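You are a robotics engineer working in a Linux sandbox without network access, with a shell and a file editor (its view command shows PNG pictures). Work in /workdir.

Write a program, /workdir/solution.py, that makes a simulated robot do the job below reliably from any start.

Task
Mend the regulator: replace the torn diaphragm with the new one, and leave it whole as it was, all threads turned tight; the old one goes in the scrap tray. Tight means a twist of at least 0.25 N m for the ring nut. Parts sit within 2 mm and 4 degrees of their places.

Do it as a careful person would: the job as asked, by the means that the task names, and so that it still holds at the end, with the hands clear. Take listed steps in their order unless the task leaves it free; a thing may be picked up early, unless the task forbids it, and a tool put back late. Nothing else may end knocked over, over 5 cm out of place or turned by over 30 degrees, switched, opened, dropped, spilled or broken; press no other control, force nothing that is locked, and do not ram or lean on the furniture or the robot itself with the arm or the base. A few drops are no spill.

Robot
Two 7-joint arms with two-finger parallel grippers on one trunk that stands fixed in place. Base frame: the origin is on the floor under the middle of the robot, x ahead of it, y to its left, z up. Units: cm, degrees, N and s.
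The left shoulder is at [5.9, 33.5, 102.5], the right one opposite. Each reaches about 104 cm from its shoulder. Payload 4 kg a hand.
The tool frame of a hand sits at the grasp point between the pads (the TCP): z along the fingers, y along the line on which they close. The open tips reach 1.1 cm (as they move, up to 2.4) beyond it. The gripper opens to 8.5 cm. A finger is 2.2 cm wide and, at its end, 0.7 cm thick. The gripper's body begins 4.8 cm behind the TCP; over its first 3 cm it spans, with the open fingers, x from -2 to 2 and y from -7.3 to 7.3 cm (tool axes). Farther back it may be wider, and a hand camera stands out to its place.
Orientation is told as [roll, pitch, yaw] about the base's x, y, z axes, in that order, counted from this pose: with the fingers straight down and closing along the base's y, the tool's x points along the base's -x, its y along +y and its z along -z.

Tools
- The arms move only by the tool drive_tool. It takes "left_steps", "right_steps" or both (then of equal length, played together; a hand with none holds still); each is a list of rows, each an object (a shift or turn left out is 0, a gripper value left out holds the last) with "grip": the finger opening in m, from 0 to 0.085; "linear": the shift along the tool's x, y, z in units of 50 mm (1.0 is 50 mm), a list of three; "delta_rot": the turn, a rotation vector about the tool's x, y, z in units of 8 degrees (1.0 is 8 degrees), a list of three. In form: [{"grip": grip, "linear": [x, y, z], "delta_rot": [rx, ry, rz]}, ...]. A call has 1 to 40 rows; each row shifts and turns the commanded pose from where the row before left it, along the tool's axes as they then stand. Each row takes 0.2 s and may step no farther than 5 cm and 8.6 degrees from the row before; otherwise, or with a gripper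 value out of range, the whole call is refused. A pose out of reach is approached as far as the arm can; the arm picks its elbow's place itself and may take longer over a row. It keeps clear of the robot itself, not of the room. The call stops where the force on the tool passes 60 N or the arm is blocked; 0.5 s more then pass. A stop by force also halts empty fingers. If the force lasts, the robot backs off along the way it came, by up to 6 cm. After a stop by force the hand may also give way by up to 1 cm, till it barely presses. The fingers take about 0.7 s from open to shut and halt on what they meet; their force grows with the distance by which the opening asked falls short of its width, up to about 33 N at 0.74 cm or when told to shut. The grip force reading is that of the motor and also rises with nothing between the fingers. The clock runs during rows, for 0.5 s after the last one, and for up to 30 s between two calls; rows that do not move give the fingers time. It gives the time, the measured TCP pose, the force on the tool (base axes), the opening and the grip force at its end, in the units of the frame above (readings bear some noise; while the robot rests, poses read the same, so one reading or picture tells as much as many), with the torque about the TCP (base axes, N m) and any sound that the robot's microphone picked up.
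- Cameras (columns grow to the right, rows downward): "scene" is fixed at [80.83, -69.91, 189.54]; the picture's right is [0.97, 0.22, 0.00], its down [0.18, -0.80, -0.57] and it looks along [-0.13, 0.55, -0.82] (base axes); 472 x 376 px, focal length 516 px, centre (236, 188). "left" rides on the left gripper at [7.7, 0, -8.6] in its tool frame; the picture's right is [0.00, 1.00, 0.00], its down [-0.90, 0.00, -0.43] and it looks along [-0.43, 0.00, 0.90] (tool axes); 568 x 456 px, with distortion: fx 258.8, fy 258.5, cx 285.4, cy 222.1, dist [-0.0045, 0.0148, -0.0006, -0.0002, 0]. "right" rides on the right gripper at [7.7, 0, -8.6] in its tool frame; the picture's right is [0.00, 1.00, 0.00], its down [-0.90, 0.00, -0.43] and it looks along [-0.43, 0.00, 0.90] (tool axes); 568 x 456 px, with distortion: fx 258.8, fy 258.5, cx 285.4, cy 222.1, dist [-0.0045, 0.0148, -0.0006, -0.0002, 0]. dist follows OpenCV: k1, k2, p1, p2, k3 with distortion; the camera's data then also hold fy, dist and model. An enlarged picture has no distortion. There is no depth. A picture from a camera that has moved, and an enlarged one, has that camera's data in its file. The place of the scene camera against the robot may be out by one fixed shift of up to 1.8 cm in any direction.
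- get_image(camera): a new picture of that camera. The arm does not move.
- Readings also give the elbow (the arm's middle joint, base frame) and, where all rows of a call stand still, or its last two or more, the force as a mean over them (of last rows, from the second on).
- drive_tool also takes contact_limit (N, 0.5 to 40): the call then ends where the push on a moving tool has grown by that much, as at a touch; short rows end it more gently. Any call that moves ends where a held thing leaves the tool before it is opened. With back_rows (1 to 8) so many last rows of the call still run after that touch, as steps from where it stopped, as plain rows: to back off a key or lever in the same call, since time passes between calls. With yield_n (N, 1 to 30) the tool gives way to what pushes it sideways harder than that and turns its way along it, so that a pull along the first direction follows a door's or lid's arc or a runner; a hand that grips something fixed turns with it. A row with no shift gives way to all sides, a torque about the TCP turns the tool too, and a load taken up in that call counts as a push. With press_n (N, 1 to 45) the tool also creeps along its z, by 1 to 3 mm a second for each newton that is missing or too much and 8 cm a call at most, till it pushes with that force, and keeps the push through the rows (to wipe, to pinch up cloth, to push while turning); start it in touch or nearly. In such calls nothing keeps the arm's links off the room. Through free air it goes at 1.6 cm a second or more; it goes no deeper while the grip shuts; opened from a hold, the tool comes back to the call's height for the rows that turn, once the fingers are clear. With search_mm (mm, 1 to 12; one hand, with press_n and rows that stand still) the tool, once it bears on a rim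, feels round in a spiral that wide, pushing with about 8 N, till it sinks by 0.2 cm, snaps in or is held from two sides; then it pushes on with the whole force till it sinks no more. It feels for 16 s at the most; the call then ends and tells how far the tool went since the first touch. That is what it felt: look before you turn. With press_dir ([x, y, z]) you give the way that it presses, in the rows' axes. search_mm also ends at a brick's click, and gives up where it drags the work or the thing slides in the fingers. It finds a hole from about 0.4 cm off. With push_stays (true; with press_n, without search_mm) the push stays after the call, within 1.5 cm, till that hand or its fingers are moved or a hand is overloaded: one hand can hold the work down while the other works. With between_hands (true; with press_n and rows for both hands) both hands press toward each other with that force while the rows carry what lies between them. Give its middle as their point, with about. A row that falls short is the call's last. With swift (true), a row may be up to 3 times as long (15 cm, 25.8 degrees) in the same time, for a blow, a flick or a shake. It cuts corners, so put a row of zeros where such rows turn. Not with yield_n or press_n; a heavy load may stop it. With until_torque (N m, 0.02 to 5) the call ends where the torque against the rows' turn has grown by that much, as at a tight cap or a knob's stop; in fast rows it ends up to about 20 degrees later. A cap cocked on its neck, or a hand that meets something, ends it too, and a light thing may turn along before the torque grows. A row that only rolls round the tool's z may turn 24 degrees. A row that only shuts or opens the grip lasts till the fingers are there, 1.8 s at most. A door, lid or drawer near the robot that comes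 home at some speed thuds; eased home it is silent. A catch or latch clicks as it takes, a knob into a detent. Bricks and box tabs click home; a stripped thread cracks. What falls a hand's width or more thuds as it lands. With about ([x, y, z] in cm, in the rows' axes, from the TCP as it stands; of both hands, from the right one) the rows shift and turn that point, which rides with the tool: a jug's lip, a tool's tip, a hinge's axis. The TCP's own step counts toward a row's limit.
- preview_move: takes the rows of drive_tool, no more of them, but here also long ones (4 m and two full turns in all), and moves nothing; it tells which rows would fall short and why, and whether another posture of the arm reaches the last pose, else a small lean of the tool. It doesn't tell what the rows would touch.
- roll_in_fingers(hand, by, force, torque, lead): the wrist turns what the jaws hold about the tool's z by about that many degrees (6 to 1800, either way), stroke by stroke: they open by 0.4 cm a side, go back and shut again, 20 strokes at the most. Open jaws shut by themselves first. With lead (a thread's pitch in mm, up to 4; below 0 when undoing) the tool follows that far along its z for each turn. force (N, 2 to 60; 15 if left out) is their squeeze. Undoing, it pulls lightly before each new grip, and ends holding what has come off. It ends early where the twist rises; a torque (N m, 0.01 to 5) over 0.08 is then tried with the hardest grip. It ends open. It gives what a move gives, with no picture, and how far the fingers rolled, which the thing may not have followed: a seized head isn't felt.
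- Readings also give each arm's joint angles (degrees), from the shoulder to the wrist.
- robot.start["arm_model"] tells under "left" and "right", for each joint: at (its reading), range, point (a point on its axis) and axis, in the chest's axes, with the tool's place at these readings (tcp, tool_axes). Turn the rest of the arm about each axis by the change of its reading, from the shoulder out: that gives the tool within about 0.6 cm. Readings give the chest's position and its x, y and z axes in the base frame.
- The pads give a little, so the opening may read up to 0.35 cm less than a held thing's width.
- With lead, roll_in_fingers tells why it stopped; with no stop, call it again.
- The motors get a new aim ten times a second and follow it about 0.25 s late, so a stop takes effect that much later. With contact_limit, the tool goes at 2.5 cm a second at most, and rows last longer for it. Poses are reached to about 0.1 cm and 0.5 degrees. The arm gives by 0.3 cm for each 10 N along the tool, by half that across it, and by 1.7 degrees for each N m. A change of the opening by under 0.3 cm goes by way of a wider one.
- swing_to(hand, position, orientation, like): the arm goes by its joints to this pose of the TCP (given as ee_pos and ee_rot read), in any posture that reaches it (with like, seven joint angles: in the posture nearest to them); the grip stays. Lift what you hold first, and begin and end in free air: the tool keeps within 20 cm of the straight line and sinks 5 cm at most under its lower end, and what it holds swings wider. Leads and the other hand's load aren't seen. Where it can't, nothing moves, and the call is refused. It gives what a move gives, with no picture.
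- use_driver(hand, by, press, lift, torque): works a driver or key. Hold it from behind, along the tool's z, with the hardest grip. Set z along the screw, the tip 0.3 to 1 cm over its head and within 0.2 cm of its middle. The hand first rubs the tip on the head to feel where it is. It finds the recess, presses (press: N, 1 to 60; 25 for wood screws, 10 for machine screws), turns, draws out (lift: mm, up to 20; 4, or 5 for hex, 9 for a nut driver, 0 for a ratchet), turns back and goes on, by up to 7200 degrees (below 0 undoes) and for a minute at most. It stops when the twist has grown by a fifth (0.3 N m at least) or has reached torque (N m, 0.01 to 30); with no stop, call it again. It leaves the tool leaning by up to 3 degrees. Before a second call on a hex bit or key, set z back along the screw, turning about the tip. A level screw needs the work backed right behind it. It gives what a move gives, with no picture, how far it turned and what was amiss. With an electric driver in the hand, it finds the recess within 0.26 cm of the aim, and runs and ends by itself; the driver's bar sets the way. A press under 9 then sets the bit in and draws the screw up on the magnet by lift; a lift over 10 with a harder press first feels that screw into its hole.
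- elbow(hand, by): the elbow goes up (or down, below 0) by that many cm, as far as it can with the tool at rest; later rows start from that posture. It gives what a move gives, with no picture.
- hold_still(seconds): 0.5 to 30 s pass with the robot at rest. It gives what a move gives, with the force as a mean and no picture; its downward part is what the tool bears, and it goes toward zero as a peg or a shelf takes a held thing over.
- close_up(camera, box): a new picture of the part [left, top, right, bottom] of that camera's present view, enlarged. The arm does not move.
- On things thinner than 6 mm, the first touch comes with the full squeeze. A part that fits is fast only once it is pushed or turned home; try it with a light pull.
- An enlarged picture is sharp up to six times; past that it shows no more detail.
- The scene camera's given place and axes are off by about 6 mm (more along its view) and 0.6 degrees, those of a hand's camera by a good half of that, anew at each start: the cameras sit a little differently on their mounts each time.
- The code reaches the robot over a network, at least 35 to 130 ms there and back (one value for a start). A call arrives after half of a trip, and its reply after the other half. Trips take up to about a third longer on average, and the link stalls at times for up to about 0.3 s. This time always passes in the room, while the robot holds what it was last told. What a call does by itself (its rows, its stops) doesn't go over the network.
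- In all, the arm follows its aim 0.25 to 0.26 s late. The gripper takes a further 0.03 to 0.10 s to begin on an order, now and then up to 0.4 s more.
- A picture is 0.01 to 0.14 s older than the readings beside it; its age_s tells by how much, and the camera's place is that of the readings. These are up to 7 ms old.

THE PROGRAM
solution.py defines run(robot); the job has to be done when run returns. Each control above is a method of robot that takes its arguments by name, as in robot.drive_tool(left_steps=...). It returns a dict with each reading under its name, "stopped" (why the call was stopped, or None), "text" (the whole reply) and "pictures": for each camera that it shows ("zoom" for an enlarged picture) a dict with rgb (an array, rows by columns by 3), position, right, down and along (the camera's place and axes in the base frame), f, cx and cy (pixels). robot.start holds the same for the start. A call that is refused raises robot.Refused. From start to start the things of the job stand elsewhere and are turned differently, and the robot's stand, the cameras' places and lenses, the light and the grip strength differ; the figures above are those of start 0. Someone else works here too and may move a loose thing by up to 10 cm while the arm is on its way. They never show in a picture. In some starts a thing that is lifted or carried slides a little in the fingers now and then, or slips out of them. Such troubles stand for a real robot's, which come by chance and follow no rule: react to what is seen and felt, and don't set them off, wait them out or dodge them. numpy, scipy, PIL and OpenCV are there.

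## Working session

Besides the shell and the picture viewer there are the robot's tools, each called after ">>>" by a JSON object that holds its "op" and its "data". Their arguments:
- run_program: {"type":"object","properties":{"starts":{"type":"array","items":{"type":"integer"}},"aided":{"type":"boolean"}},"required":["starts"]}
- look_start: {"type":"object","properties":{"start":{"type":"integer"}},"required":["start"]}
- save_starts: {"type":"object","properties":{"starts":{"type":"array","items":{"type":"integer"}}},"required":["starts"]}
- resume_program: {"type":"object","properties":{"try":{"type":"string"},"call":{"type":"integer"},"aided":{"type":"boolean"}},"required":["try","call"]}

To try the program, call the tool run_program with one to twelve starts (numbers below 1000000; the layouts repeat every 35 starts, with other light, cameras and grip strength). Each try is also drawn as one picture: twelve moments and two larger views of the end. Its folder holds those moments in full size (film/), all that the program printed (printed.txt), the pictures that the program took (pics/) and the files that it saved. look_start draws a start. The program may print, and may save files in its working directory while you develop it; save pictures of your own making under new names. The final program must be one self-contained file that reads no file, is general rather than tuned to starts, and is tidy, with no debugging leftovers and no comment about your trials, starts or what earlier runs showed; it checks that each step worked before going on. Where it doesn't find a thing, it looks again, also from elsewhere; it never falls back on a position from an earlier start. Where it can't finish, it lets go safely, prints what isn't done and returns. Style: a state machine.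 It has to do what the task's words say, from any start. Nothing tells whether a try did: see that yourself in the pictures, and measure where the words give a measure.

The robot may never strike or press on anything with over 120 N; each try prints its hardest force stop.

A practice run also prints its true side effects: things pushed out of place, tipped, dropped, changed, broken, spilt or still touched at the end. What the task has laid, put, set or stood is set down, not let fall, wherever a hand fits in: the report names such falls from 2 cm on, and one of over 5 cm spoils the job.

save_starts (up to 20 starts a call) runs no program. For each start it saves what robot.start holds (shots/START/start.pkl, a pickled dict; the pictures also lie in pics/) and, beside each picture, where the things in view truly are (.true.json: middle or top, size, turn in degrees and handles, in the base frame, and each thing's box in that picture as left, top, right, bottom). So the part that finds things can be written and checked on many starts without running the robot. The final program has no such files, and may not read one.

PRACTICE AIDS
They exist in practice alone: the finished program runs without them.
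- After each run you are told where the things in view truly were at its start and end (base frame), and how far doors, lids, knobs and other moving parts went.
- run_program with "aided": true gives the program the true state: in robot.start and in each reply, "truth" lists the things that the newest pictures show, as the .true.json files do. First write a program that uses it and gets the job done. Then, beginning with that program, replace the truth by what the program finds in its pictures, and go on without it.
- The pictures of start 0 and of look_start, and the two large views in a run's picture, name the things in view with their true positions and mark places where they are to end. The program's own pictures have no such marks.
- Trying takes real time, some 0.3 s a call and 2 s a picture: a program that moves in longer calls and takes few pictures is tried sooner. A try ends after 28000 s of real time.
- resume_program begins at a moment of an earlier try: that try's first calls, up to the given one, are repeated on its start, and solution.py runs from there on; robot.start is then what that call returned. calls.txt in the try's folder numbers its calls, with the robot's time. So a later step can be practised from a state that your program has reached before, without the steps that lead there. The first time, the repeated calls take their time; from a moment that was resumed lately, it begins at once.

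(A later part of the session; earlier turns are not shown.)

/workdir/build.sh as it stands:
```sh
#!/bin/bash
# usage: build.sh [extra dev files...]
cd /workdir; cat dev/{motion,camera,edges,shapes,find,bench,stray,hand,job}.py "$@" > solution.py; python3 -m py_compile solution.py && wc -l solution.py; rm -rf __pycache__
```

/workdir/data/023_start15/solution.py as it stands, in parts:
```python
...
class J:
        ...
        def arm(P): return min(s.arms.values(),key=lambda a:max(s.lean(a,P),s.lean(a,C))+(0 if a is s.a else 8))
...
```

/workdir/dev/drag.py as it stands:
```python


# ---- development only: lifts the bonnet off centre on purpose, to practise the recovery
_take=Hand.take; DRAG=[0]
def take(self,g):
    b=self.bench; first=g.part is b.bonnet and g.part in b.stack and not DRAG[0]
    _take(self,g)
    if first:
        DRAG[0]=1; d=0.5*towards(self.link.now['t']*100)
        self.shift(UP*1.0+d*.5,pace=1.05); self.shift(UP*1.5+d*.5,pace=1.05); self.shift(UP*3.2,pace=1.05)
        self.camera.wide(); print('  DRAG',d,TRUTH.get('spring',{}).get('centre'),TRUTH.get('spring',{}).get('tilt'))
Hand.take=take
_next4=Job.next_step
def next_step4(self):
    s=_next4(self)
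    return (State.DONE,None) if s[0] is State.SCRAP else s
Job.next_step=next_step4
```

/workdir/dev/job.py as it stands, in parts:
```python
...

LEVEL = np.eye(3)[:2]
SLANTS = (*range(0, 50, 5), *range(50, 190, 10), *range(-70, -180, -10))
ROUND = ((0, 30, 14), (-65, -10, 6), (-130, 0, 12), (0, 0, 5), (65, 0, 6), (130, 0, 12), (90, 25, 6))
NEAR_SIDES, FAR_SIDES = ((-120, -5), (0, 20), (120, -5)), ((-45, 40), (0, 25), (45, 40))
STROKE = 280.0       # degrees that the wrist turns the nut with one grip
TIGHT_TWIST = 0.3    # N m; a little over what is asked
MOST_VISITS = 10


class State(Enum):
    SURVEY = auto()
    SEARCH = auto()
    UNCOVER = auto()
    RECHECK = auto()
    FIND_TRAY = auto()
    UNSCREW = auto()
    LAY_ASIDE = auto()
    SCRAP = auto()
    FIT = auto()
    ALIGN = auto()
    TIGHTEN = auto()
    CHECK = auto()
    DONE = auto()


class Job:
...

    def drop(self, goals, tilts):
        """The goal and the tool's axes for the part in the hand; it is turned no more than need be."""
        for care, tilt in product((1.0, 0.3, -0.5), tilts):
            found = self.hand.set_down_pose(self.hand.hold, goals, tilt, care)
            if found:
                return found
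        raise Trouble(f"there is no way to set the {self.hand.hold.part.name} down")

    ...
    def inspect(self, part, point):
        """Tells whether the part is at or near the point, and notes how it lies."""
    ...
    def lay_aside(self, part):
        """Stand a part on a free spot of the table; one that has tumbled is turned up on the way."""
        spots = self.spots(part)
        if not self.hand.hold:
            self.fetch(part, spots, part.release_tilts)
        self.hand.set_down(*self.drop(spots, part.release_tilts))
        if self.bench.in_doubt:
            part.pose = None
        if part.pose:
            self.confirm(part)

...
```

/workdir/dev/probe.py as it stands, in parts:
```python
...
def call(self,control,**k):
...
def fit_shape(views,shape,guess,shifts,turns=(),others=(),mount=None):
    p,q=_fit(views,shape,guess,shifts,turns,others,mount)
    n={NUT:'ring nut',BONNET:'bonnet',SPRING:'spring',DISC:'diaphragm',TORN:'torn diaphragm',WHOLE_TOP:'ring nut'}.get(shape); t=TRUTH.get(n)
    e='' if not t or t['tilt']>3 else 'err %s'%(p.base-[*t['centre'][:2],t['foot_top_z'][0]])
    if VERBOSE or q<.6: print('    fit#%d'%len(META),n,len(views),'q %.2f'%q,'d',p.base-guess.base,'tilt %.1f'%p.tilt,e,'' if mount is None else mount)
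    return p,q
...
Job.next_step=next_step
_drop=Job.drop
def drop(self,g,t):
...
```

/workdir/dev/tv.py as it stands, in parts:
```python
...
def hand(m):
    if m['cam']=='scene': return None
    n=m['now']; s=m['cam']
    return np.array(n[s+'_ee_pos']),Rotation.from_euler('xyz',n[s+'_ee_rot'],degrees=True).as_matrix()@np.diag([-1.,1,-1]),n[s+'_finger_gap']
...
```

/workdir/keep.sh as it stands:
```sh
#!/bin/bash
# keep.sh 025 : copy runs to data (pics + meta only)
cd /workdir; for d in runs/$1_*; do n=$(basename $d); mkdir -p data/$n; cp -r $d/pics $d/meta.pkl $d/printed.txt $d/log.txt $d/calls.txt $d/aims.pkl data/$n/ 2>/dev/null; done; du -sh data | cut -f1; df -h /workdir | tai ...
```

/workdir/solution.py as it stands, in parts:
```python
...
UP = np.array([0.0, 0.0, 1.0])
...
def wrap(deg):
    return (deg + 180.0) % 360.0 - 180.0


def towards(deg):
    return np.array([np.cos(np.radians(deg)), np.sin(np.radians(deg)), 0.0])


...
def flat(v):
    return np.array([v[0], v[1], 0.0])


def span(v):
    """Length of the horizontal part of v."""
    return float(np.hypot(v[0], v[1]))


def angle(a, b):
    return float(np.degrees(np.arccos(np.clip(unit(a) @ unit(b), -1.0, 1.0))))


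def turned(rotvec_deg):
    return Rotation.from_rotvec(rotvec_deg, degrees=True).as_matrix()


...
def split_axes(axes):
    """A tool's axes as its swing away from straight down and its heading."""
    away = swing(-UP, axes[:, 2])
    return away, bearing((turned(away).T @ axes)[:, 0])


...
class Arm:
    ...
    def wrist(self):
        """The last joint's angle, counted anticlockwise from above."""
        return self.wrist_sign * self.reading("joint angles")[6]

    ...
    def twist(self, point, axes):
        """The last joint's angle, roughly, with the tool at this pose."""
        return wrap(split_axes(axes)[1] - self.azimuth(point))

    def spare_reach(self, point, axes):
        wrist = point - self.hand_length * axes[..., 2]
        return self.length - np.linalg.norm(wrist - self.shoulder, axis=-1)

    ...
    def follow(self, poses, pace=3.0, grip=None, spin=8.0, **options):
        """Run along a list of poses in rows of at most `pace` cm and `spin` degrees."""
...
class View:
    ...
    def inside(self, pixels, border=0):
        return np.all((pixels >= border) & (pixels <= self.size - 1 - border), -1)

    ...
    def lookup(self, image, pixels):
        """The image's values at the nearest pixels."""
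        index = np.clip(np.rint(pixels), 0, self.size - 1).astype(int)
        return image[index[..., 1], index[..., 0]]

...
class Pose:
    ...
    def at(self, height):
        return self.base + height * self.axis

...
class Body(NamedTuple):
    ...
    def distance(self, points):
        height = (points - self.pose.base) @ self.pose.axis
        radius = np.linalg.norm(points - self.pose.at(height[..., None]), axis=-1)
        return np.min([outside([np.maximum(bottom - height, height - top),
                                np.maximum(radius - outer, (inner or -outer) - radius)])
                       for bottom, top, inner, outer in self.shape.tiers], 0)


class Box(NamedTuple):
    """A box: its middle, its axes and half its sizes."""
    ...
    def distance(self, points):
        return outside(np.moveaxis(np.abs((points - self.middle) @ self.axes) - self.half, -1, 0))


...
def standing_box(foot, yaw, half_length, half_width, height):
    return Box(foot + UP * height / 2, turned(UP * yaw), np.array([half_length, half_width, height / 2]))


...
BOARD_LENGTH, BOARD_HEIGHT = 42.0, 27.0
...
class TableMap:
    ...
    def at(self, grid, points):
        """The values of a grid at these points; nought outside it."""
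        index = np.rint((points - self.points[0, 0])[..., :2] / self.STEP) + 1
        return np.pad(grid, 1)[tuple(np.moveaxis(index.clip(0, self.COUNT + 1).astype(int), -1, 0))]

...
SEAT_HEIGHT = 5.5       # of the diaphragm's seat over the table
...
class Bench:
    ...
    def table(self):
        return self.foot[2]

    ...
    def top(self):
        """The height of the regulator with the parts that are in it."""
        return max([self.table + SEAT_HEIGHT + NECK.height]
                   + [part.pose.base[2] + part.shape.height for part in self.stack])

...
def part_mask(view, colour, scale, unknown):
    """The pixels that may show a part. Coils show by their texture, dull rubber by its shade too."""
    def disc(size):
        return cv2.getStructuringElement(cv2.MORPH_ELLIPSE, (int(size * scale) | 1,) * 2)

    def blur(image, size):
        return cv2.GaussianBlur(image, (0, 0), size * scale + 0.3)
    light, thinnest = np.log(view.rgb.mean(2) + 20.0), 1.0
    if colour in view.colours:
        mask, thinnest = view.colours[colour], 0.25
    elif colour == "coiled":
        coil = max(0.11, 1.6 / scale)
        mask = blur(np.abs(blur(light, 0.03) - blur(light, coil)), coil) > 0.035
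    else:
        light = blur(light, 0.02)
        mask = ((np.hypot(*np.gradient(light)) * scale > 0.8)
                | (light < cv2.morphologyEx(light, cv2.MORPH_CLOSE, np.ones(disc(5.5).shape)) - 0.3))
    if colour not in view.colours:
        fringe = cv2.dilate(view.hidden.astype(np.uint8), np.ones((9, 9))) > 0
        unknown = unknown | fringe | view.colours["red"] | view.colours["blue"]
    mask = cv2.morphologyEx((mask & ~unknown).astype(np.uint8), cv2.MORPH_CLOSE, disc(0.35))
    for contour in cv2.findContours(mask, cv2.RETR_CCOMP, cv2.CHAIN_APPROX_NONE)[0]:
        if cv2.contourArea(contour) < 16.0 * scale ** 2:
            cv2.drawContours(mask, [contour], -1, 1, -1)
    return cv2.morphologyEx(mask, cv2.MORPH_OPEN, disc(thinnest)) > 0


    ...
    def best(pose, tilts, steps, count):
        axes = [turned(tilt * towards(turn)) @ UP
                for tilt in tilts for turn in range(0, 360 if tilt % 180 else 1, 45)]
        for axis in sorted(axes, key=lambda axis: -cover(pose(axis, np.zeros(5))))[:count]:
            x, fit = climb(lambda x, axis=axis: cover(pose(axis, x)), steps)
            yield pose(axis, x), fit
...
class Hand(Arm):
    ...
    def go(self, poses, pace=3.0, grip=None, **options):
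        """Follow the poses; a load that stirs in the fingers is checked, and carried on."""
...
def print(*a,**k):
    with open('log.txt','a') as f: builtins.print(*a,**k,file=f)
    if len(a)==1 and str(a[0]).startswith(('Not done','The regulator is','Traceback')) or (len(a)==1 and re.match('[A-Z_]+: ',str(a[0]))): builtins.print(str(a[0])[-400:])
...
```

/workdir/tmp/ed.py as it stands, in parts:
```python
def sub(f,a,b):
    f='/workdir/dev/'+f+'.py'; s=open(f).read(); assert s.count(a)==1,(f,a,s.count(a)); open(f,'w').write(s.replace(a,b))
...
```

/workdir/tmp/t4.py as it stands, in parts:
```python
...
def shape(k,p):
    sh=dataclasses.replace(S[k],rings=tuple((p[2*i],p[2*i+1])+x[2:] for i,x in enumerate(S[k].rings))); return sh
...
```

```bash
cd /workdir && ./keep.sh 046 && grep -H "slot\|ALIGN" runs/046_*/log.txt | cut -c1-120; grep -n -B8 -A25 "FIT: the spring" runs/046_start107/log.txt | cut -c1-220
```

```text
1.7G
/dev/vda        252G  7.0G   75G   9% /
runs/046_start105/log.txt:    slot 135.0 true -45.0
runs/046_start105/log.txt:356 ALIGN 
runs/046_start105/log.txt:    slot 135.0 true -45.0
runs/046_start106/log.txt:    slot 0.0 true 0.0
runs/046_start106/log.txt:301 ALIGN 
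runs/046_start106/log.txt:    slot 3.0 true 3.0
runs/046_start106/log.txt:    slot 0.0 true 0.0
runs/046_start107/log.txt:    slot 135.0 true -45.0
runs/046_start107/log.txt:329 ALIGN 
runs/046_start107/log.txt:    slot 134.0 true -45.0
runs/046_start109/log.txt:    slot 135.0 true -45.0
runs/046_start109/log.txt:439 ALIGN 
runs/046_start109/log.txt:    slot 134.0 true -46.0
runs/046_start110/log.txt:    slot 134.0 true -45.0
runs/046_start110/log.txt:377 ALIGN 
runs/046_start110/log.txt:    slot 136.0 true -44.0
runs/046_start110/log.txt:    slot 135.0 true -44.0
runs/046_start111/log.txt:    slot 135.0 true -45.0
runs/046_start111/log.txt:358 ALIGN 
runs/046_start111/log.txt:    slot 136.0 true -44.0
runs/046_start112/log.txt:    slot 135.0 true -45.0
runs/046_start112/log.txt:370 ALIGN 
runs/046_start112/log.txt:    slot 135.0 true -45.0
runs/046_start113/log.txt:    slot 135.0 true -45.0
runs/046_start113/log.txt:364 ALIGN 
runs/046_start113/log.txt:    slot 120.0 true -60.0
runs/046_start113/log.txt:    slot 135.0 true -46.0
37-    fit#26 diaphragm 1 q 0.78 d [-0.04 -0.02 -0.08] tilt 0.0 err [-0.    0.05 -0.08] 
38-    drop right [57.29 -2.11 79.5 ] slant -0 lean 0 twist -16
39-    fit#27 diaphragm 1 q 0.71 d [-0.07 -0.02 -0.11] tilt 0.0 err [-0.02 -0.04 -0.14] 
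40-    lower 0.65
41-    fit#28 diaphragm 1 q 0.59 d [ 0.06 -0.    0.1 ] tilt 0.1 err [ 0.08 -0.02  0.16] 
42-    fit#29 diaphragm 1 q 0.87 d [-0.02 -0.01 -0.04] tilt 0.4 err [-0.03 -0.03 -0.04] 
43-257 FIT spring
44-    fit#30 spring 1 q 0.03 d [1.45 0.68 0.  ] tilt 0.0 err [5.75 6.8  0.  ] 
45:FIT: the spring is not where it was
46-260 SEARCH spring
47-  LOCATE#35 spring at [ 60.68 -14.19  74.5 ] -> (array([ 60.88, -14.35,  75.7 ]), 'tilt 0') true ([61.0, -14.3, 75.7], 0) 1.9s
48-281 FIT spring
49-    fit#36 spring 1 q 0.75 d [ 0.07 -0.06  0.  ] tilt 0.0 err [-0.05 -0.11  0.  ] 
50-    drop right [57.29 -2.11 80.1 ] slant -0 lean 0 twist -1
51-    lower -0.08
52-    fit#37 spring 1 q 0.71 d [ 0.02 -0.1   0.  ] tilt 0.0 err [-0.09 -0.11  0.  ] 
53-307 FIT bonnet
54-    fit#38 bonnet 1 q 0.79 d [-0.    0.03  0.  ] tilt 0.0 err [-0.04  0.06  0.  ] 
55-    fit#39 bonnet 1 q 0.66 d [-0.04 -0.04 -0.13] tilt 0.0 err [ 0.02 -0.08 -0.12] 
56-    drop right [57.29 -2.11 79.9 ] slant -0 lean 0 twist -1
57-    fit#40 bonnet 1 q 0.63 d [-0.07 -0.06 -0.15] tilt 0.2 err [-0.02 -0.08 -0.13] 
58-    lower 0.01
59-    fit#41 bonnet 1 q 0.88 d [-0.03 -0.04  0.05] tilt 0.1 err [-0.04 -0.05  0.06] 
60-329 ALIGN 
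61-    slot 134.0 true -45.0
62-    fit#43 bonnet 1 q 0.88 d [-0.03 -0.02  0.02] tilt 0.1 err [-0.04 -0.04  0.03] 
63-333 FIT ring nut
64-    fit#44 ring nut 1 q 0.72 d [ 0. -0.  0.] tilt 0.0 err [-0.05  0.04  0.  ] 
65-    fit#45 ring nut 1 q 0.95 d [-0.03 -0.03 -0.28] tilt 0.0 err [-0.07 -0.1  -0.28] 
66-    drop right [57.29 -2.11 80.  ] slant 0 lean 0 twist -1
67-    fit#46 ring nut 1 q 0.88 d [-0.01 -0.02 -0.26] tilt 0.2 err [-0.03 -0.02 -0.2 ] 
68-    lower 0.10
69-    fit#47 ring nut 1 q 0.79 d [-0.02 -0.02  0.01] tilt 0.5 err [-0.03 -0.03  0.01] 
70-356 TIGHTEN 
```

View /workdir/runs/046_start107/film.png

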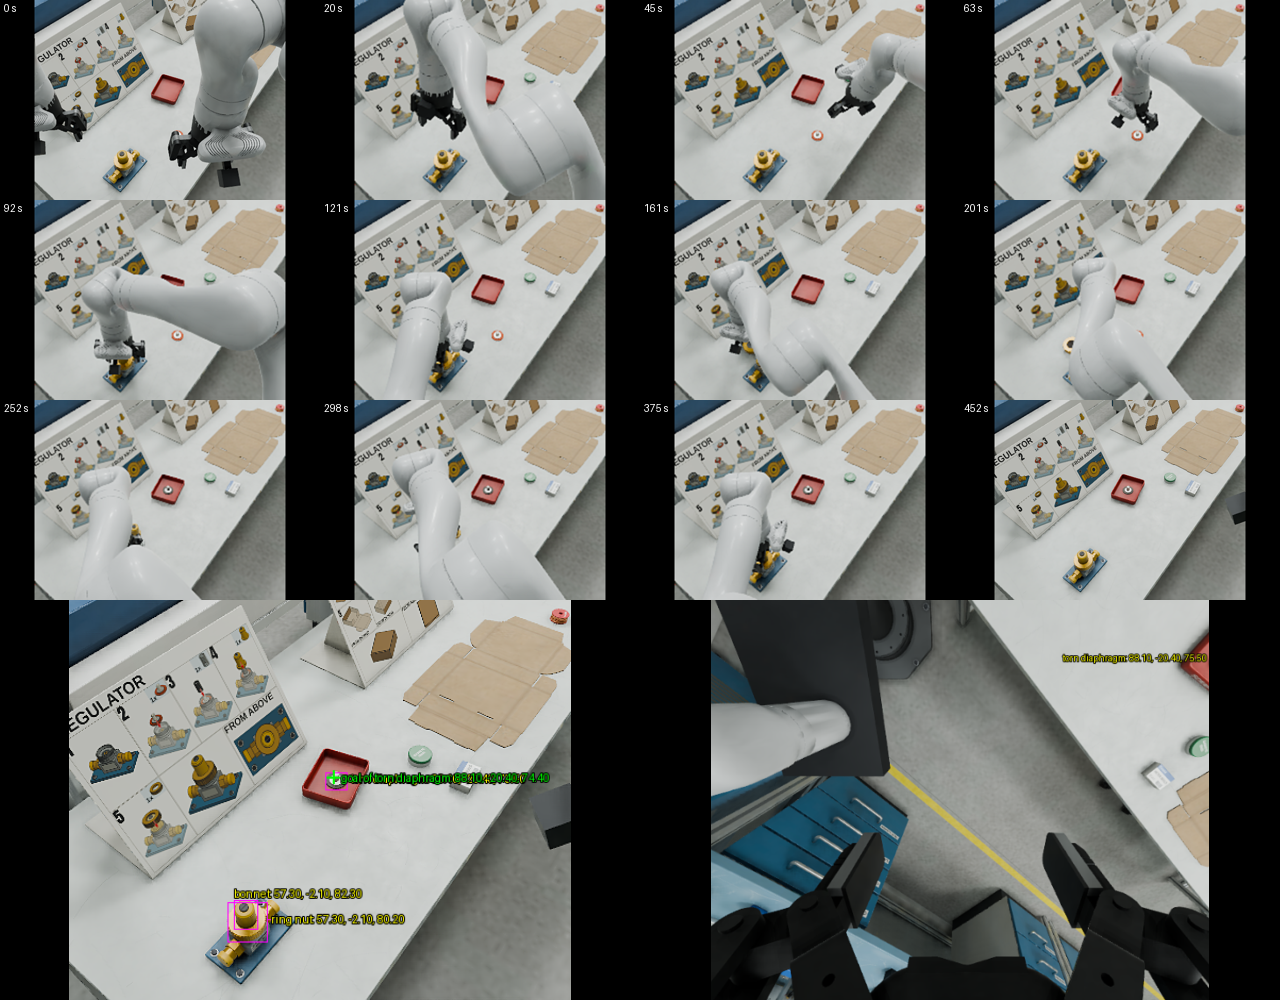

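```bash
cd /workdir && ./build.sh && for f in motion camera edges shapes find bench stray hand job; do awk -v f=$f 'length>100{print f":"FNR": "length": "$0}' dev/$f.py; done; python3 -m pyflakes solution.py 2>&1 | head; python3 - <<'E'
import ast,re,collections
src=open('/workdir/solution.py').read()
t=ast.parse(src)
names=set()
for n in ast.walk(t):
    if isinstance(n,(ast.FunctionDef,ast.ClassDef)): names.add(n.name)
    if isinstance(n,ast.Name) and isinstance(n.ctx,ast.Store): names.add(n.id)
    if isinstance(n,ast.Attribute) and isinstance(n.ctx,ast.Store): names.add(n.attr)
    if isinstance(n,ast.alias): names.add(n.asname or n.name)
    if isinstance(n,ast.arg): names.add(n.arg)
for n in sorted(names):
    if len(re.findall(r'\b'+n+r'\b',src))<2: print('once',n)
E
cat tmp/ed.py
```

```text
2224 solution.py
motion:251: 101:         """Go up into free air and bring the tool upright, rolling away from the wrist's end stop."""
camera:149: 102:         return self.view(self.link.call("get_image", camera=self.arm.side)["pictures"][self.arm.side])
camera:158: 103:         return self.view(self.link.call("close_up", camera=self.arm.side, box=box)["pictures"]["zoom"])
edges:140: 105:     return Box(foot + UP * height / 2, turned(UP * yaw), np.array([half_length, half_width, height / 2]))
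find:157: 101:         pairs = [a for a, b in matcher.knnMatch(looks1, looks2, 2) if a.distance < 0.85 * b.distance]
find:209: 105:     heights = np.array([-1.0, max(np.percentile(face[:, 2], 98) + 3.0 - table, BOARD_HEIGHT)]) / slope[2]
find:229: 107:             plain, light = shown & (view.lookup(smooth, pixels) > 0), view.lookup(view.rgb, pixels).mean(2)
bench:158: 102:             solids.append((standing_box(self.foot, self.yaw, 3.5, 3.5, self.top() - self.table), 2.5))
bench:184: 104:         if point is not None and without.colour in view.colours and point[2] > self.table + SEAT_HEIGHT:
bench:190: 101:         """For each degree round the regulator: how readily a part would roll off the table there."""
bench:192: 101:         rays = self.foot + reach[:, None] * np.array([towards(turn) for turn in range(360)])[:, None]
bench:195: 103:             walled |= (wall.distance(rays + UP) < 1.5) & (self.map.at(self.map.bare_radius, rays) == 0)
bench:225: 104:         """Where something of the part's colour shows that is not accounted for, the likeliest first."""
bench:233: 101:                     seen.append((middle, min(width / part.shape.radius, longest / length, 1.0) ** 2))
stray:6: 101:     """The pixels that may show a part. Coils show by their texture, dull rubber by its shade too."""
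stray:21: 101:                 | (light < cv2.morphologyEx(light, cv2.MORPH_CLOSE, np.ones(disc(5.5).shape)) - 0.3))
stray:120: 103:     ring = [bench.foot + 0.39 * towards(turn) + UP * (SEAT_HEIGHT + 0.1) for turn in range(0, 360, 15)]
stray:127: 102:     shares = [fit_shape([view], shape, pose, 0.03 * view.axes.T[:2], (), others)[1] for view in views]
hand:119: 103:                 cost = [abs(self.twist(*pose)) / 60 + angle(pose[1][:, 2], -UP) / 10 for pose in poses]
hand:156: 110:             nearest = np.argmin([np.linalg.norm(point - self.aim) + angle(axes[:, 0], self.aim_axes[:, 0]) / 8
hand:236: 102:         cost = [max(-self.spare_reach(*pose), 0.0) + abs(wrap(split_axes(pose[1])[1] - heading)) / 180
hand:361: 104:         return self.follow([(self.aim + UP * rise * share, turned(UP * degrees * share) @ self.aim_axes)
job:7: 101: ROUND = ((0, 30, 14), (-65, -10, 6), (-130, 0, 12), (0, 0, 5), (65, 0, 6), (130, 0, 12), (90, 25, 6))
job:94: 101:                 hand.go([(flat(hand.aim) + UP * bench.table, hand.aim_axes)], 0.5, contact_limit=3.5)
job:164: 103:         """The goal and the tool's axes for the part in the hand; it is turned no more than need be."""
job:270: 106:                 found.append((fit + np.mean(view.inside(corners) & ~view.lookup(unknown, corners)), tray))
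job:286: 111:         if span(part.last_seen - bench.foot) < 5.0 and self.inspect(part, flat(bench.foot) + UP * bench.top()):
job:342: 105:         """Grip a part on the regulator's axis, its underside this high, with this twist of the wrist."""
job:392: 101:         """Stand a part on a free spot of the table; one that has tumbled is turned up on the way."""
python3.13: No module named pyflakes
once __call__
once align
once check
once recheck
once survey
once uncover
once unscrew
def sub(f,a,b):
    f='/workdir/dev/'+f+'.py'; s=open(f).read(); assert s.count(a)==1,(f,a,s.count(a)); open(f,'w').write(s.replace(a,b))
def between(f,a,b,new):
    f='/workdir/dev/'+f+'.py'; s=open(f).read(); i=s.index(a); j=s.index(b,i) if b else len(s); open(f,'w').write(s[:i]+new+s[j:])
```

```bash
cd /workdir && cp -r dev tmp/dev_046 && cat > tmp/e.py <<'E'
from ed import *
sub('motion','''"""Go up into free air and bring the tool upright, rolling away from the wrist's end stop."""''',
 '''"""Go up into free air and bring the tool upright, rolling off the wrist's end stop."""''')
sub('camera','''        return self.view(self.link.call("get_image", camera=self.arm.side)["pictures"][self.arm.side])
''','''        reply = self.link.call("get_image", camera=self.arm.side)
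        return self.view(reply["pictures"][self.arm.side])
''')
sub('camera','''        return self.view(self.link.call("close_up", camera=self.arm.side, box=box)["pictures"]["zoom"])
''','''        reply = self.link.call("close_up", camera=self.arm.side, box=box)
        return self.view(reply["pictures"]["zoom"])
''')
sub('edges','''    return Box(foot + UP * height / 2, turned(UP * yaw), np.array([half_length, half_width, height / 2]))
''','''    half = np.array([half_length, half_width, height / 2])
    return Box(foot + UP * height / 2, turned(UP * yaw), half)
''')
sub('find','''        pairs = [a for a, b in matcher.knnMatch(looks1, looks2, 2) if a.distance < 0.85 * b.distance]
''','''        pairs = [best for best, second in matcher.knnMatch(looks1, looks2, 2)
                 if best.distance < 0.85 * second.distance]
''')
sub('find','''    heights = np.array([-1.0, max(np.percentile(face[:, 2], 98) + 3.0 - table, BOARD_HEIGHT)]) / slope[2]
''','''    top = max(np.percentile(face[:, 2], 98) + 3.0 - table, BOARD_HEIGHT)
    heights = np.array([-1.0, top]) / slope[2]
''')
sub('find','''            plain, light = shown & (view.lookup(smooth, pixels) > 0), view.lookup(view.rgb, pixels).mean(2)
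''','''            plain = shown & (view.lookup(smooth, pixels) > 0)
            light = view.lookup(view.rgb, pixels).mean(2)
''')
sub('bench','''            solids.append((standing_box(self.foot, self.yaw, 3.5, 3.5, self.top() - self.table), 2.5))
''','''            height = self.top() - self.table
            solids.append((standing_box(self.foot, self.yaw, 3.5, 3.5, height), 2.5))
''')
sub('bench','''        if point is not None and without.colour in view.colours and point[2] > self.table + SEAT_HEIGHT:
            solids''','''        if (point is not None and without.colour in view.colours
                and point[2] > self.table + SEAT_HEIGHT):
            solids''')
sub('bench','''"""For each degree round the regulator: how readily a part would roll off the table there."""
        reach = np.arange(8.0, 46.0)
        rays = self.foot + reach[:, None] * np.array([towards(turn) for turn in range(360)])[:, None]
        walled = np.zeros(rays.shape[:2], bool)
        for wall in filter(None, (self.board, self.tray)):
            walled |= (wall.distance(rays + UP) < 1.5) & (self.map.at(self.map.bare_radius, rays) == 0)
''','''"""For each degree round the regulator: how readily a part would roll off the table."""
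        ways = np.array([towards(turn) for turn in range(360)])
        rays = self.foot + np.arange(8.0, 46.0)[:, None] * ways[:, None]
        covered = self.map.at(self.map.bare_radius, rays) == 0
        walled = np.zeros(rays.shape[:2], bool)
        for wall in filter(None, (self.board, self.tray)):
            walled |= (wall.distance(rays + UP) < 1.5) & covered
''')
sub('bench','''"""Where something of the part's colour shows that is not accounted for, the likeliest first."""''',
'''"""Where the part's colour shows and is not accounted for, the likeliest place first."""''')
sub('bench','''                    seen.append((middle, min(width / part.shape.radius, longest / length, 1.0) ** 2))
''','''                    likeness = min(width / part.shape.radius, longest / length, 1.0)
                    seen.append((middle, likeness ** 2))
''')
sub('stray','''"""The pixels that may show a part. Coils show by their texture, dull rubber by its shade too."""''',
'''"""The pixels that may show a part. Coils show by texture, dull rubber by its shade too."""''')
sub('stray','''        mask = ((np.hypot(*np.gradient(light)) * scale > 0.8)
                | (light < cv2.morphologyEx(light, cv2.MORPH_CLOSE, np.ones(disc(5.5).shape)) - 0.3))
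''','''        ground = cv2.morphologyEx(light, cv2.MORPH_CLOSE, np.ones(disc(5.5).shape))
        mask = (np.hypot(*np.gradient(light)) * scale > 0.8) | (light < ground - 0.3)
''')
sub('stray','''    ring = [bench.foot + 0.39 * towards(turn) + UP * (SEAT_HEIGHT + 0.1) for turn in range(0, 360, 15)]
''','''    seat = bench.foot + UP * (SEAT_HEIGHT + 0.1)
    ring = [seat + 0.39 * towards(turn) for turn in range(0, 360, 15)]
''')
sub('stray','''    shares = [fit_shape([view], shape, pose, 0.03 * view.axes.T[:2], (), others)[1] for view in views]
''','''    shares = [fit_shape([view], shape, pose, 0.03 * view.axes.T[:2], (), others)[1]
              for view in views]
''')
sub('hand','''                cost = [abs(self.twist(*pose)) / 60 + angle(pose[1][:, 2], -UP) / 10 for pose in poses]
''','''                cost = [abs(self.twist(point, axes)) / 60 + angle(axes[:, 2], -UP) / 10
                        for point, axes in poses]
''')
sub('hand','''            nearest = np.argmin([np.linalg.norm(point - self.aim) + angle(axes[:, 0], self.aim_axes[:, 0]) / 8
                                 for point, axes in poses])
            poses = poses[min(nearest + 1, len(poses) - 1):]
''','''            apart = [np.linalg.norm(point - self.aim) + angle(axes[:, 0], self.aim_axes[:, 0]) / 8
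                     for point, axes in poses]
            poses = poses[min(np.argmin(apart) + 1, len(poses) - 1):]
''')
sub('hand','''        cost = [max(-self.spare_reach(*pose), 0.0) + abs(wrap(split_axes(pose[1])[1] - heading)) / 180
                for pose in poses]
''','''        cost = [abs(wrap(split_axes(pose[1])[1] - heading)) / 180 - min(self.spare_reach(*pose), 0)
                for pose in poses]
''')
sub('hand','''        return self.follow([(self.aim + UP * rise * share, turned(UP * degrees * share) @ self.aim_axes)
                            for share in shares], spin=spin, **options)
''','''        poses = [(self.aim + UP * rise * share, turned(UP * degrees * share) @ self.aim_axes)
                 for share in shares]
        return self.follow(poses, spin=spin, **options)
''')
sub('job','''LEVEL = np.eye(3)[:2]
SLANTS = (*range(0, 50, 5), *range(50, 190, 10), *range(-70, -180, -10))
ROUND = ((0, 30, 14), (-65, -10, 6), (-130, 0, 12), (0, 0, 5), (65, 0, 6), (130, 0, 12), (90, 25, 6))
NEAR_SIDES, FAR_SIDES = ((-120, -5), (0, 20), (120, -5)), ((-45, 40), (0, 25), (45, 40))
STROKE = 280.0       # degrees that the wrist turns the nut with one grip
TIGHT_TWIST = 0.3    # N m; a little over what is asked
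MOST_VISITS = 10
''','''LEVEL = np.eye(3)[:2]
# the angles between the tool and a part's axis at which a grasp is sought
SLANTS = (*range(0, 50, 5), *range(50, 190, 10), *range(-70, -180, -10))
# viewpoints as the wrist's twist, the tool's lean and, for the round, the distance
ROUND = ((0, 30, 14), (-65, -10, 6), (-130, 0, 12), (0, 0, 5), (65, 0, 6), (130, 0, 12),
         (90, 25, 6))
NEAR_SIDES, FAR_SIDES = ((-120, -5), (0, 20), (120, -5)), ((-45, 40), (0, 25), (45, 40))
STROKE = 280.0     # degrees that the wrist turns the nut with one grip
TIGHT_TWIST = 0.3  # N m; a little over what is asked
MOST_VISITS = 10   # to one state for one part
''')
sub('job','''                hand.go([(flat(hand.aim) + UP * bench.table, hand.aim_axes)], 0.5, contact_limit=3.5)
''','''                below = flat(hand.aim) + UP * bench.table
                hand.go([(below, hand.aim_axes)], 0.5, contact_limit=3.5)
''')
sub('job','''"""The goal and the tool's axes for the part in the hand; it is turned no more than need be."""''',
'''"""The goal and the tool's axes for the held part, turning it no more than need be."""''')
sub('job','''                found.append((fit + np.mean(view.inside(corners) & ~view.lookup(unknown, corners)), tray))
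''','''                in_view = np.mean(view.inside(corners) & ~view.lookup(unknown, corners))
                found.append((fit + in_view, tray))
''')
sub('job','''        if span(part.last_seen - bench.foot) < 5.0 and self.inspect(part, flat(bench.foot) + UP * bench.top()):
            return
''','''        mouth = flat(bench.foot) + UP * bench.top()
        if span(part.last_seen - mouth) < 5.0 and self.inspect(part, mouth):
            return
''')
sub('job','''"""Grip a part on the regulator's axis, its underside this high, with this twist of the wrist."""''',
'''"""Grip a part whose underside is this high in the regulator, with the wrist so twisted."""''')
sub('job','''"""Stand a part on a free spot of the table; one that has tumbled is turned up on the way."""''',
'''"""Stand a part on a free spot of the table; one that has tumbled is turned up."""''')
sub('job','''class State(Enum):
    SURVEY''','''class State(Enum):
    """Each state is carried out by the method of Job that bears its name."""
    SURVEY''')
sub('job','self.drop(spots','self.placing(spots')
s=open('/workdir/dev/job.py').read().replace('self.drop(','self.placing(').replace('def drop(','def placing(')
open('/workdir/dev/job.py','w').write(s)
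s=open('/workdir/dev/probe.py').read().replace('Job.drop','Job.placing')
open('/workdir/dev/probe.py','w').write(s)
E
cd tmp && python3 e.py && cd .. && ./build.sh && awk 'length>100{print FNR": "length": "$0}' solution.py; grep -n "drop" solution.py dev/tumble.py dev/drag.py
```

```text
2245 solution.py
dev/tumble.py:16:        goal,axes=self.drop(spots,tilts+([np.sign(x)*60] if kind=='tilt' else []))
```

```bash
cd /workdir && sed -i 's/self\.drop(/self.placing(/' dev/tumble.py && ./build.sh dev/probe.py
```

```text
2334 solution.py
```

>>> {"op": "run_program", "data": {"starts": [114,115,116,117,118,119,120,121,122,123,124,140], "aided": true}}

```text
start 114: the program ran to its end; ended at 473 s after 286 calls; force stops 0; side effects: none; picture: runs/047_start114/film.png
truly, at the start (base frame, cm): diaphragm middle [71.8, 1.0, 75.1], turned -152.0 degrees; bonnet middle [60.8, 1.4, 82.3], turned -45.0 degrees; ring nut middle [60.8, 1.4, 80.2], turned -45.0 degrees; scrap tray top [74.7, -13.6, 74.4], turned 108.0 degrees
truly, at the end (base frame, cm): bonnet middle [60.8, 1.5, 82.3], turned -45.0 degrees; ring nut middle [60.8, 1.4, 80.2], turned -23.0 degrees; torn diaphragm middle [74.5, -13.6, 75.5], turned -43.0 degrees; scrap tray top [74.7, -13.6, 74.4], turned 108.0 degrees
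truly, parts that move: brown kit box inner wall turns from 90 (shut) to 0 (open) degrees: 0 at the start, 0 to 0 on the way, 0 at the end; brown kit box wall top turns from 90 (shut) to 0 (open) degrees: -0 at the start, -0 to -0 on the way, -0 at the end
The regulator is mended.

start 115: the program ran to its end; ended at 522 s after 300 calls; force stops 0; side effects: none; picture: runs/047_start115/film.png
truly, at the start (base frame, cm): diaphragm middle [56.7, -1.3, 75.1], turned 156.0 degrees; bonnet middle [64.3, 5.0, 82.3], turned -45.0 degrees; ring nut middle [64.3, 5.0, 80.2], turned -45.0 degrees; scrap tray top [75.5, -20.5, 74.4], turned -82.0 degrees
truly, at the end (base frame, cm): bonnet middle [64.3, 5.0, 82.3], turned -45.0 degrees; ring nut middle [64.3, 5.0, 80.2], turned -25.0 degrees; torn diaphragm middle [75.4, -20.7, 75.5], turned -45.0 degrees; scrap tray top [75.5, -20.5, 74.4], turned -82.0 degrees
truly, parts that move: brown kit box inner wall turns from 90 (shut) to 0 (open) degrees: 0 at the start, 0 to 0 on the way, 0 at the end; brown kit box right front ear turns from 90 (shut) to 0 (open) degrees: -0 at the start, -0 to -0 on the way, -0 at the end; brown kit box front wall turns from 90 (shut) to 0 (open) degrees: -0 at the start, -0 to -0 on the way, -0 at the end
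The regulator is mended.

start 116: the program ran to its end; ended at 487 s after 287 calls; force stops 0; side effects: none; picture: runs/047_start116/film.png
truly, at the start (base frame, cm): diaphragm middle [57.6, -10.3, 75.1], turned 19.0 degrees; bonnet middle [60.8, 1.4, 82.3], turned -45.0 degrees; ring nut middle [60.8, 1.4, 80.2], turned -45.0 degrees; scrap tray top [76.1, -17.0, 74.4], turned -84.0 degrees
truly, at the end (base frame, cm): bonnet middle [60.8, 1.4, 82.3], turned -45.0 degrees; ring nut middle [60.8, 1.4, 80.2], turned -17.0 degrees; torn diaphragm middle [76.0, -17.1, 75.5], turned -45.0 degrees; scrap tray top [76.1, -17.0, 74.4], turned -84.0 degrees
truly, parts that move: brown kit box inner wall turns from 90 (shut) to 0 (open) degrees: 0 at the start, 0 to 0 on the way, 0 at the end; brown kit box wall top turns from 90 (shut) to 0 (open) degrees: -0 at the start, -0 to -0 on the way, -0 at the end; brown kit box front wall turns from 90 (shut) to 0 (open) degrees: -0 at the start, -0 to -0 on the way, -0 at the end; brown kit box right front ear turns from 90 (shut) to 0 (open) degrees: -0 at the start, -0 to -0 on the way, -0 at the end
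The regulator is mended.

start 117: the program ran to its end; ended at 519 s after 301 calls; force stops 0; side effects: none; picture: runs/047_start117/film.png
truly, at the start (base frame, cm): diaphragm middle [84.3, -7.6, 75.1], turned 163.0 degrees; bonnet middle [64.3, 5.0, 82.3], turned -45.0 degrees; ring nut middle [64.3, 5.0, 80.2], turned -45.0 degrees; scrap tray top [61.2, -6.6, 74.4], turned 152.0 degrees; scrap tray middle [61.2, -6.6, 75.2], turned 152.0 degrees
truly, at the end (base frame, cm): bonnet middle [64.4, 5.0, 82.3], turned -45.0 degrees; ring nut middle [64.3, 5.0, 80.2], turned 128.0 degrees; torn diaphragm middle [61.2, -6.6, 75.5], turned -45.0 degrees; scrap tray top [61.2, -6.6, 74.4], turned 152.0 degrees
truly, parts that move: brown kit box inner wall turns from 90 (shut) to 0 (open) degrees: 0 at the start, 0 to 0 on the way, 0 at the end; brown kit box wall top turns from 90 (shut) to 0 (open) degrees: -0 at the start, -0 to -0 on the way, -0 at the end; brown kit box right front ear turns from 90 (shut) to 0 (open) degrees: -0 at the start, -0 to -0 on the way, -0 at the end; brown kit box front wall turns from 90 (shut) to 0 (open) degrees: -0 at the start, -0 to -0 on the way, -0 at the end
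The regulator is mended.

start 118: the program ran to its end; ended at 752 s after 432 calls; force stops 0; side effects: none; picture: runs/047_start118/film.png
truly, at the start (base frame, cm): diaphragm middle [67.9, 16.2, 75.1], turned -125.0 degrees; bonnet middle [64.3, 5.0, 82.3], turned -45.0 degrees; ring nut middle [64.3, 5.0, 80.2], turned -45.0 degrees; scrap tray top [73.4, -14.8, 74.4], turned 131.0 degrees; scrap tray middle [73.4, -14.8, 75.2], turned 131.0 degrees
truly, at the end (base frame, cm): bonnet middle [64.3, 5.0, 82.3], turned 134.0 degrees; ring nut middle [64.3, 5.0, 80.2], turned -22.0 degrees; torn diaphragm middle [73.5, -14.9, 75.5], turned -45.0 degrees; scrap tray top [73.5, -14.9, 74.4], turned 131.0 degrees
FIT: the bonnet is not in the fingers
LAY_ASIDE: the bonnet is not in the fingers
LAY_ASIDE: the bonnet is not in the fingers
The regulator is mended.

start 119: the program ran to its end; ended at 443 s after 261 calls; force stops 0; side effects: none; picture: runs/047_start119/film.png
truly, at the start (base frame, cm): diaphragm middle [65.5, 31.2, 75.1], turned -144.0 degrees; bonnet middle [47.0, 44.0, 82.3], turned 0.0 degrees; ring nut middle [47.0, 44.0, 80.2], turned 0.0 degrees; scrap tray top [61.9, 48.2, 74.4], turned 143.0 degrees; regulator leaflet middle [51.2, 71.2, 87.3], turned -1.0 degrees; scrap tray middle [61.9, 48.2, 75.2], turned 143.0 degrees
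truly, at the end (base frame, cm): bonnet middle [47.0, 43.9, 82.3], turned -1.0 degrees; ring nut middle [47.0, 44.0, 80.2], turned 21.0 degrees; torn diaphragm middle [61.9, 48.3, 75.5], turned 0.0 degrees; scrap tray top [61.9, 48.2, 74.4], turned 143.0 degrees
truly, parts that move: brown kit box inner wall turns from 90 (shut) to 0 (open) degrees: 0 at the start, 0 to 0 on the way, 0 at the end
The regulator is mended.

start 120: the program ran to its end; ended at 431 s after 258 calls; force stops 0; side effects: none; picture: runs/047_start120/film.png
truly, at the start (base frame, cm): diaphragm middle [67.1, 33.1, 75.1], turned 69.0 degrees; bonnet middle [52.0, 44.0, 82.3], turned 0.0 degrees; ring nut middle [52.0, 44.0, 80.2], turned 0.0 degrees; scrap tray top [66.5, 46.6, 74.4], turned 137.0 degrees; scrap tray middle [66.5, 46.6, 75.2], turned 137.0 degrees; regulator leaflet middle [75.3, 72.4, 87.3], turned 7.0 degrees
truly, at the end (base frame, cm): bonnet middle [52.0, 44.0, 82.3], turned 0.0 degrees; ring nut middle [52.0, 44.0, 80.2], turned -175.0 degrees; torn diaphragm middle [66.3, 46.5, 75.5], turned 1.0 degrees; scrap tray top [66.5, 46.7, 74.4], turned 137.0 degrees
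truly, parts that move: brown kit box inner wall turns from 90 (shut) to 0 (open) degrees: 0 at the start, 0 to 0 on the way, 0 at the end
The regulator is mended.

start 121: the program ran to its end; ended at 513 s after 291 calls; force stops 0; side effects: none; picture: runs/047_start121/film.png
truly, at the start (base frame, cm): diaphragm middle [62.6, -14.0, 75.1], turned -176.0 degrees; bonnet middle [60.8, 1.4, 82.3], turned -45.0 degrees; ring nut middle [60.8, 1.4, 80.2], turned -45.0 degrees; scrap tray top [73.9, -20.9, 74.4], turned 172.0 degrees; scrap tray middle [73.9, -20.9, 75.2], turned 172.0 degrees
truly, at the end (base frame, cm): bonnet middle [60.8, 1.5, 82.3], turned -45.0 degrees; ring nut middle [60.8, 1.4, 80.2], turned -50.0 degrees; torn diaphragm middle [73.9, -20.9, 75.5], turned -45.0 degrees; scrap tray top [74.0, -20.9, 74.4], turned 172.0 degrees
truly, parts that move: brown kit box right front ear turns from 90 (shut) to 0 (open) degrees: -0 at the start, -0 to -0 on the way, -0 at the end; brown kit box front wall turns from 90 (shut) to 0 (open) degrees: -0 at the start, -0 to -0 on the way, -0 at the end
The regulator is mended.

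start 122: the program ran to its end; ended at 577 s after 335 calls; force stops 0; side effects: none; picture: runs/047_start122/film.png
truly, at the start (base frame, cm): diaphragm middle [75.7, -22.9, 75.1], turned -90.0 degrees; bonnet middle [64.3, 5.0, 82.3], turned -45.0 degrees; ring nut middle [64.3, 5.0, 80.2], turned -45.0 degrees; scrap tray top [83.1, -13.8, 74.4], turned -69.0 degrees
truly, at the end (base frame, cm): bonnet middle [64.3, 5.0, 82.3], turned -45.0 degrees; ring nut middle [64.3, 5.0, 80.2], turned -41.0 degrees; torn diaphragm middle [83.1, -13.9, 75.5], turned -45.0 degrees; scrap tray top [83.2, -13.8, 74.4], turned -69.0 degrees
truly, parts that move: brown kit box inner wall turns from 90 (shut) to 0 (open) degrees: 0 at the start, 0 to 0 on the way, 0 at the end; brown kit box right front ear turns from 90 (shut) to 0 (open) degrees: -0 at the start, -0 to -0 on the way, -0 at the end; brown kit box wall top turns from 90 (shut) to 0 (open) degrees: -0 at the start, -0 to -0 on the way, -0 at the end; brown kit box front wall turns from 90 (shut) to 0 (open) degrees: -0 at the start, -0 to -0 on the way, -0 at the end
The regulator is mended.

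start 123: the program ran to its end; ended at 664 s after 367 calls; force stops 0; side effects: none; picture: runs/047_start123/film.png
truly, at the start (base frame, cm): diaphragm middle [61.8, -5.6, 75.1], turned -25.0 degrees; bonnet middle [64.3, 4.9, 82.3], turned -45.0 degrees; ring nut middle [64.3, 4.9, 80.2], turned -45.0 degrees; scrap tray top [74.2, -20.6, 74.4], turned -56.0 degrees
truly, at the end (base frame, cm): bonnet middle [64.4, 4.9, 82.3], turned -45.0 degrees; ring nut middle [64.3, 4.9, 80.2], turned -33.0 degrees; torn diaphragm middle [74.2, -20.7, 75.5], turned -45.0 degrees; scrap tray top [74.2, -20.6, 74.4], turned -56.0 degrees
truly, parts that move: brown kit box inner wall turns from 90 (shut) to 0 (open) degrees: 0 at the start, 0 to 0 on the way, 0 at the end; brown kit box wall top turns from 90 (shut) to 0 (open) degrees: -0 at the start, -0 to -0 on the way, -0 at the end; brown kit box right front ear turns from 90 (shut) to 0 (open) degrees: -0 at the start, -0 to -0 on the way, -0 at the end; brown kit box front wall turns from 90 (shut) to 0 (open) degrees: -0 at the start, -0 to -0 on the way, -0 at the end
FIT: the spring is not in the fingers
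The regulator is mended.

start 124: the program ran to its end; ended at 534 s after 306 calls; force stops 0; side effects: none; picture: runs/047_start124/film.png
truly, at the start (base frame, cm): diaphragm middle [71.8, -10.2, 75.1], turned -136.0 degrees; bonnet middle [64.3, 5.0, 82.3], turned -45.0 degrees; ring nut middle [64.3, 5.0, 80.2], turned -45.0 degrees; scrap tray top [87.6, -5.1, 74.4], turned -37.0 degrees
truly, at the end (base frame, cm): bonnet middle [64.3, 5.0, 82.3], turned -44.0 degrees; ring nut middle [64.3, 5.0, 80.2], turned -25.0 degrees; torn diaphragm middle [87.6, -4.9, 75.5], turned -45.0 degrees; scrap tray top [87.6, -5.1, 74.4], turned -37.0 degrees
truly, parts that move: brown kit box inner wall turns from 90 (shut) to 0 (open) degrees: 0 at the start, 0 to 0 on the way, 0 at the end; brown kit box wall top turns from 90 (shut) to 0 (open) degrees: -0 at the start, -0 to -0 on the way, -0 at the end
FIT: the spring is not where it was
The regulator is mended.

start 140: the program ran to its end; ended at 525 s after 304 calls; force stops 0; side effects: none; picture: runs/047_start140/film.png
truly, at the start (base frame, cm): diaphragm middle [64.0, 6.0, 75.1], turned -63.0 degrees; bonnet middle [57.3, -2.1, 82.3], turned -45.0 degrees; ring nut middle [57.3, -2.1, 80.2], turned -45.0 degrees; scrap tray top [74.4, -18.2, 74.4], turned -59.0 degrees
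truly, at the end (base frame, cm): diaphragm middle [57.3, -2.1, 80.7], turned -63.0 degrees; bonnet middle [57.2, -2.1, 82.3], turned -44.0 degrees; ring nut middle [57.3, -2.1, 80.2], turned -38.0 degrees; torn diaphragm middle [74.3, -18.1, 75.5], turned -44.0 degrees; scrap tray top [74.4, -18.2, 74.4], turned -59.0 degrees
truly, parts that move: brown kit box inner wall turns from 90 (shut) to 0 (open) degrees: 0 at the start, 0 to 0 on the way, 0 at the end; brown kit box wall top turns from 90 (shut) to 0 (open) degrees: -0 at the start, -0 to -0 on the way, -0 at the end; brown kit box front wall turns from 90 (shut) to 0 (open) degrees: -0 at the start, -0 to -0 on the way, -0 at the end
The regulator is mended.
```

```bash
cd /workdir && ./keep.sh 047 && grep -v "fit#" runs/047_start118/log.txt | cut -c1-200 | sed -n 1,140p
```

```text
1.9G
/dev/vda        252G  7.7G   74G  10% /
0 SURVEY 
40 SEARCH new diaphragm
  LOCATE#18 new diaphragm at [67.91 16.03 74.51] -> (array([67.91, 16.2 , 75.07]), 'tilt 0') true ([67.9, 16.2, 75.1], 0) 2.9s
64 UNSCREW 
    slot 135.0 true -45.0
156 LAY_ASIDE ring nut
    drop left [72.36 10.97 74.01] slant -0 lean 0 twist 133
    lower -0.02
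170 LAY_ASIDE bonnet
    drop left [61.36 -5.03 74.01] slant -0 lean 0 twist 5
    lower -0.04
194 LAY_ASIDE spring
    drop left [62.36 14.97 74.01] slant 0 lean 0 twist -12
    lower 0.02
214 SCRAP 
    drop right [ 73.34 -14.65  74.41] slant 5 lean 5 twist 15
    drop right [ 73.35 -14.88  74.41] slant 5 lean 5 twist 15
    lower -0.05
275 FIT new diaphragm
    drop left [64.36  4.97 79.51] slant 0 lean 0 twist 11
    lower 0.67
309 FIT spring
    drop left [64.36  4.97 80.11] slant -0 lean 0 twist -34
    lower -0.05
333 FIT bonnet
    drop left [64.36  4.97 79.91] slant 0 lean 0 twist -34
   ! 344.2 ['stopped in row 8 (left hand): the held thing left the tool; the commanded pose is now the measured one']
FIT: the bonnet is not in the fingers
348 SEARCH bonnet
  LOCATE#48 bonnet at [68.48 -7.02 74.51] -> (array([68.56, -6.82, 75.81]), 'tilt 99') true ([68.5, -6.8, 75.8], 100) 4.3s
377 LAY_ASIDE bonnet
    drop right [63.36 -7.03 74.01] slant 100 lean 0 twist -74
   ! 394.2 ['stopped in row 4 (right hand): the held thing left the tool; the commanded pose is now the measured one']
LAY_ASIDE: the bonnet is not in the fingers
398 SEARCH bonnet
  LOCATE#53 bonnet at [68.14 -7.   74.51] -> (array([68.32, -7.31, 75.73]), 'tilt 100') true ([68.3, -7.3, 75.8], 100) 3.8s
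418 LAY_ASIDE bonnet
    drop right [63.36 -7.03 74.01] slant 110 lean 10 twist -76
    lower -0.04
442 SEARCH bonnet
  LOCATE#58 bonnet at [63.03 -6.65 74.51] -> (array([63.35, -7.01, 75.74]), 'tilt 99') true ([63.4, -7.0, 75.8], 100) 4.2s
464 LAY_ASIDE bonnet
    drop right [63.36 -7.03 74.01] slant 70 lean 70 twist -60
   ! 482.9 ['stopped in row 2 (right hand): the held thing left the tool; the commanded pose is now the measured one']
LAY_ASIDE: the bonnet is not in the fingers
486 SEARCH bonnet
  LOCATE#63 bonnet at [62.22 -4.92 74.51] -> (array([62.23, -4.8 , 75.71]), 'tilt 100') true ([62.2, -4.8, 75.8], 100) 4.7s
508 LAY_ASIDE bonnet
    drop right [63.36 -7.03 74.01] slant 70 lean 70 twist -63
    lower 0.03
537 SEARCH bonnet
  LOCATE#68 bonnet at [63.33 -7.43 74.51] -> (array([63.33, -7.03, 76.24]), 'tilt 0') true ([63.3, -7.0, 76.4], 0) 3.4s
559 RECHECK spring
  LOCATE#71 spring at [64.36  4.97 81.71] -> (array([64.31,  4.97, 81.83]), 'tilt 0') true ([64.3, 5.0, 81.8], 0) 1.5s
574 FIT bonnet
    drop right [64.36  4.97 79.91] slant 5 lean 5 twist -3
    lower 0.03
600 ALIGN 
    slot 127.0 true 127.0
    slot 135.0 true 135.0
627 FIT ring nut
    drop left [64.36  4.97 80.01] slant 0 lean 0 twist 11
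    lower 0.08
652 TIGHTEN 
    roll -280 -> -280 [-0.05 -0.05  0.03] 34.0
    roll -280 -> -280 [-0.05  0.   -0.01] 33.4
    roll -280 -> -280 [ 0.29  0.13 -0.01] 33.6
    roll -280 -> -251 [-0.28 -0.24 -0.41] 33.7
    roll -15 -> -15 [0.08 0.06 0.39] 33.4
    roll -280 -> -2 [ 0.01 -0.01 -0.38] 33.9
    roll -15 -> -15 [ 0.04 -0.25  0.2 ] 33.1
740 CHECK 
745 DONE 
The regulator is mended.
cpu 57
```

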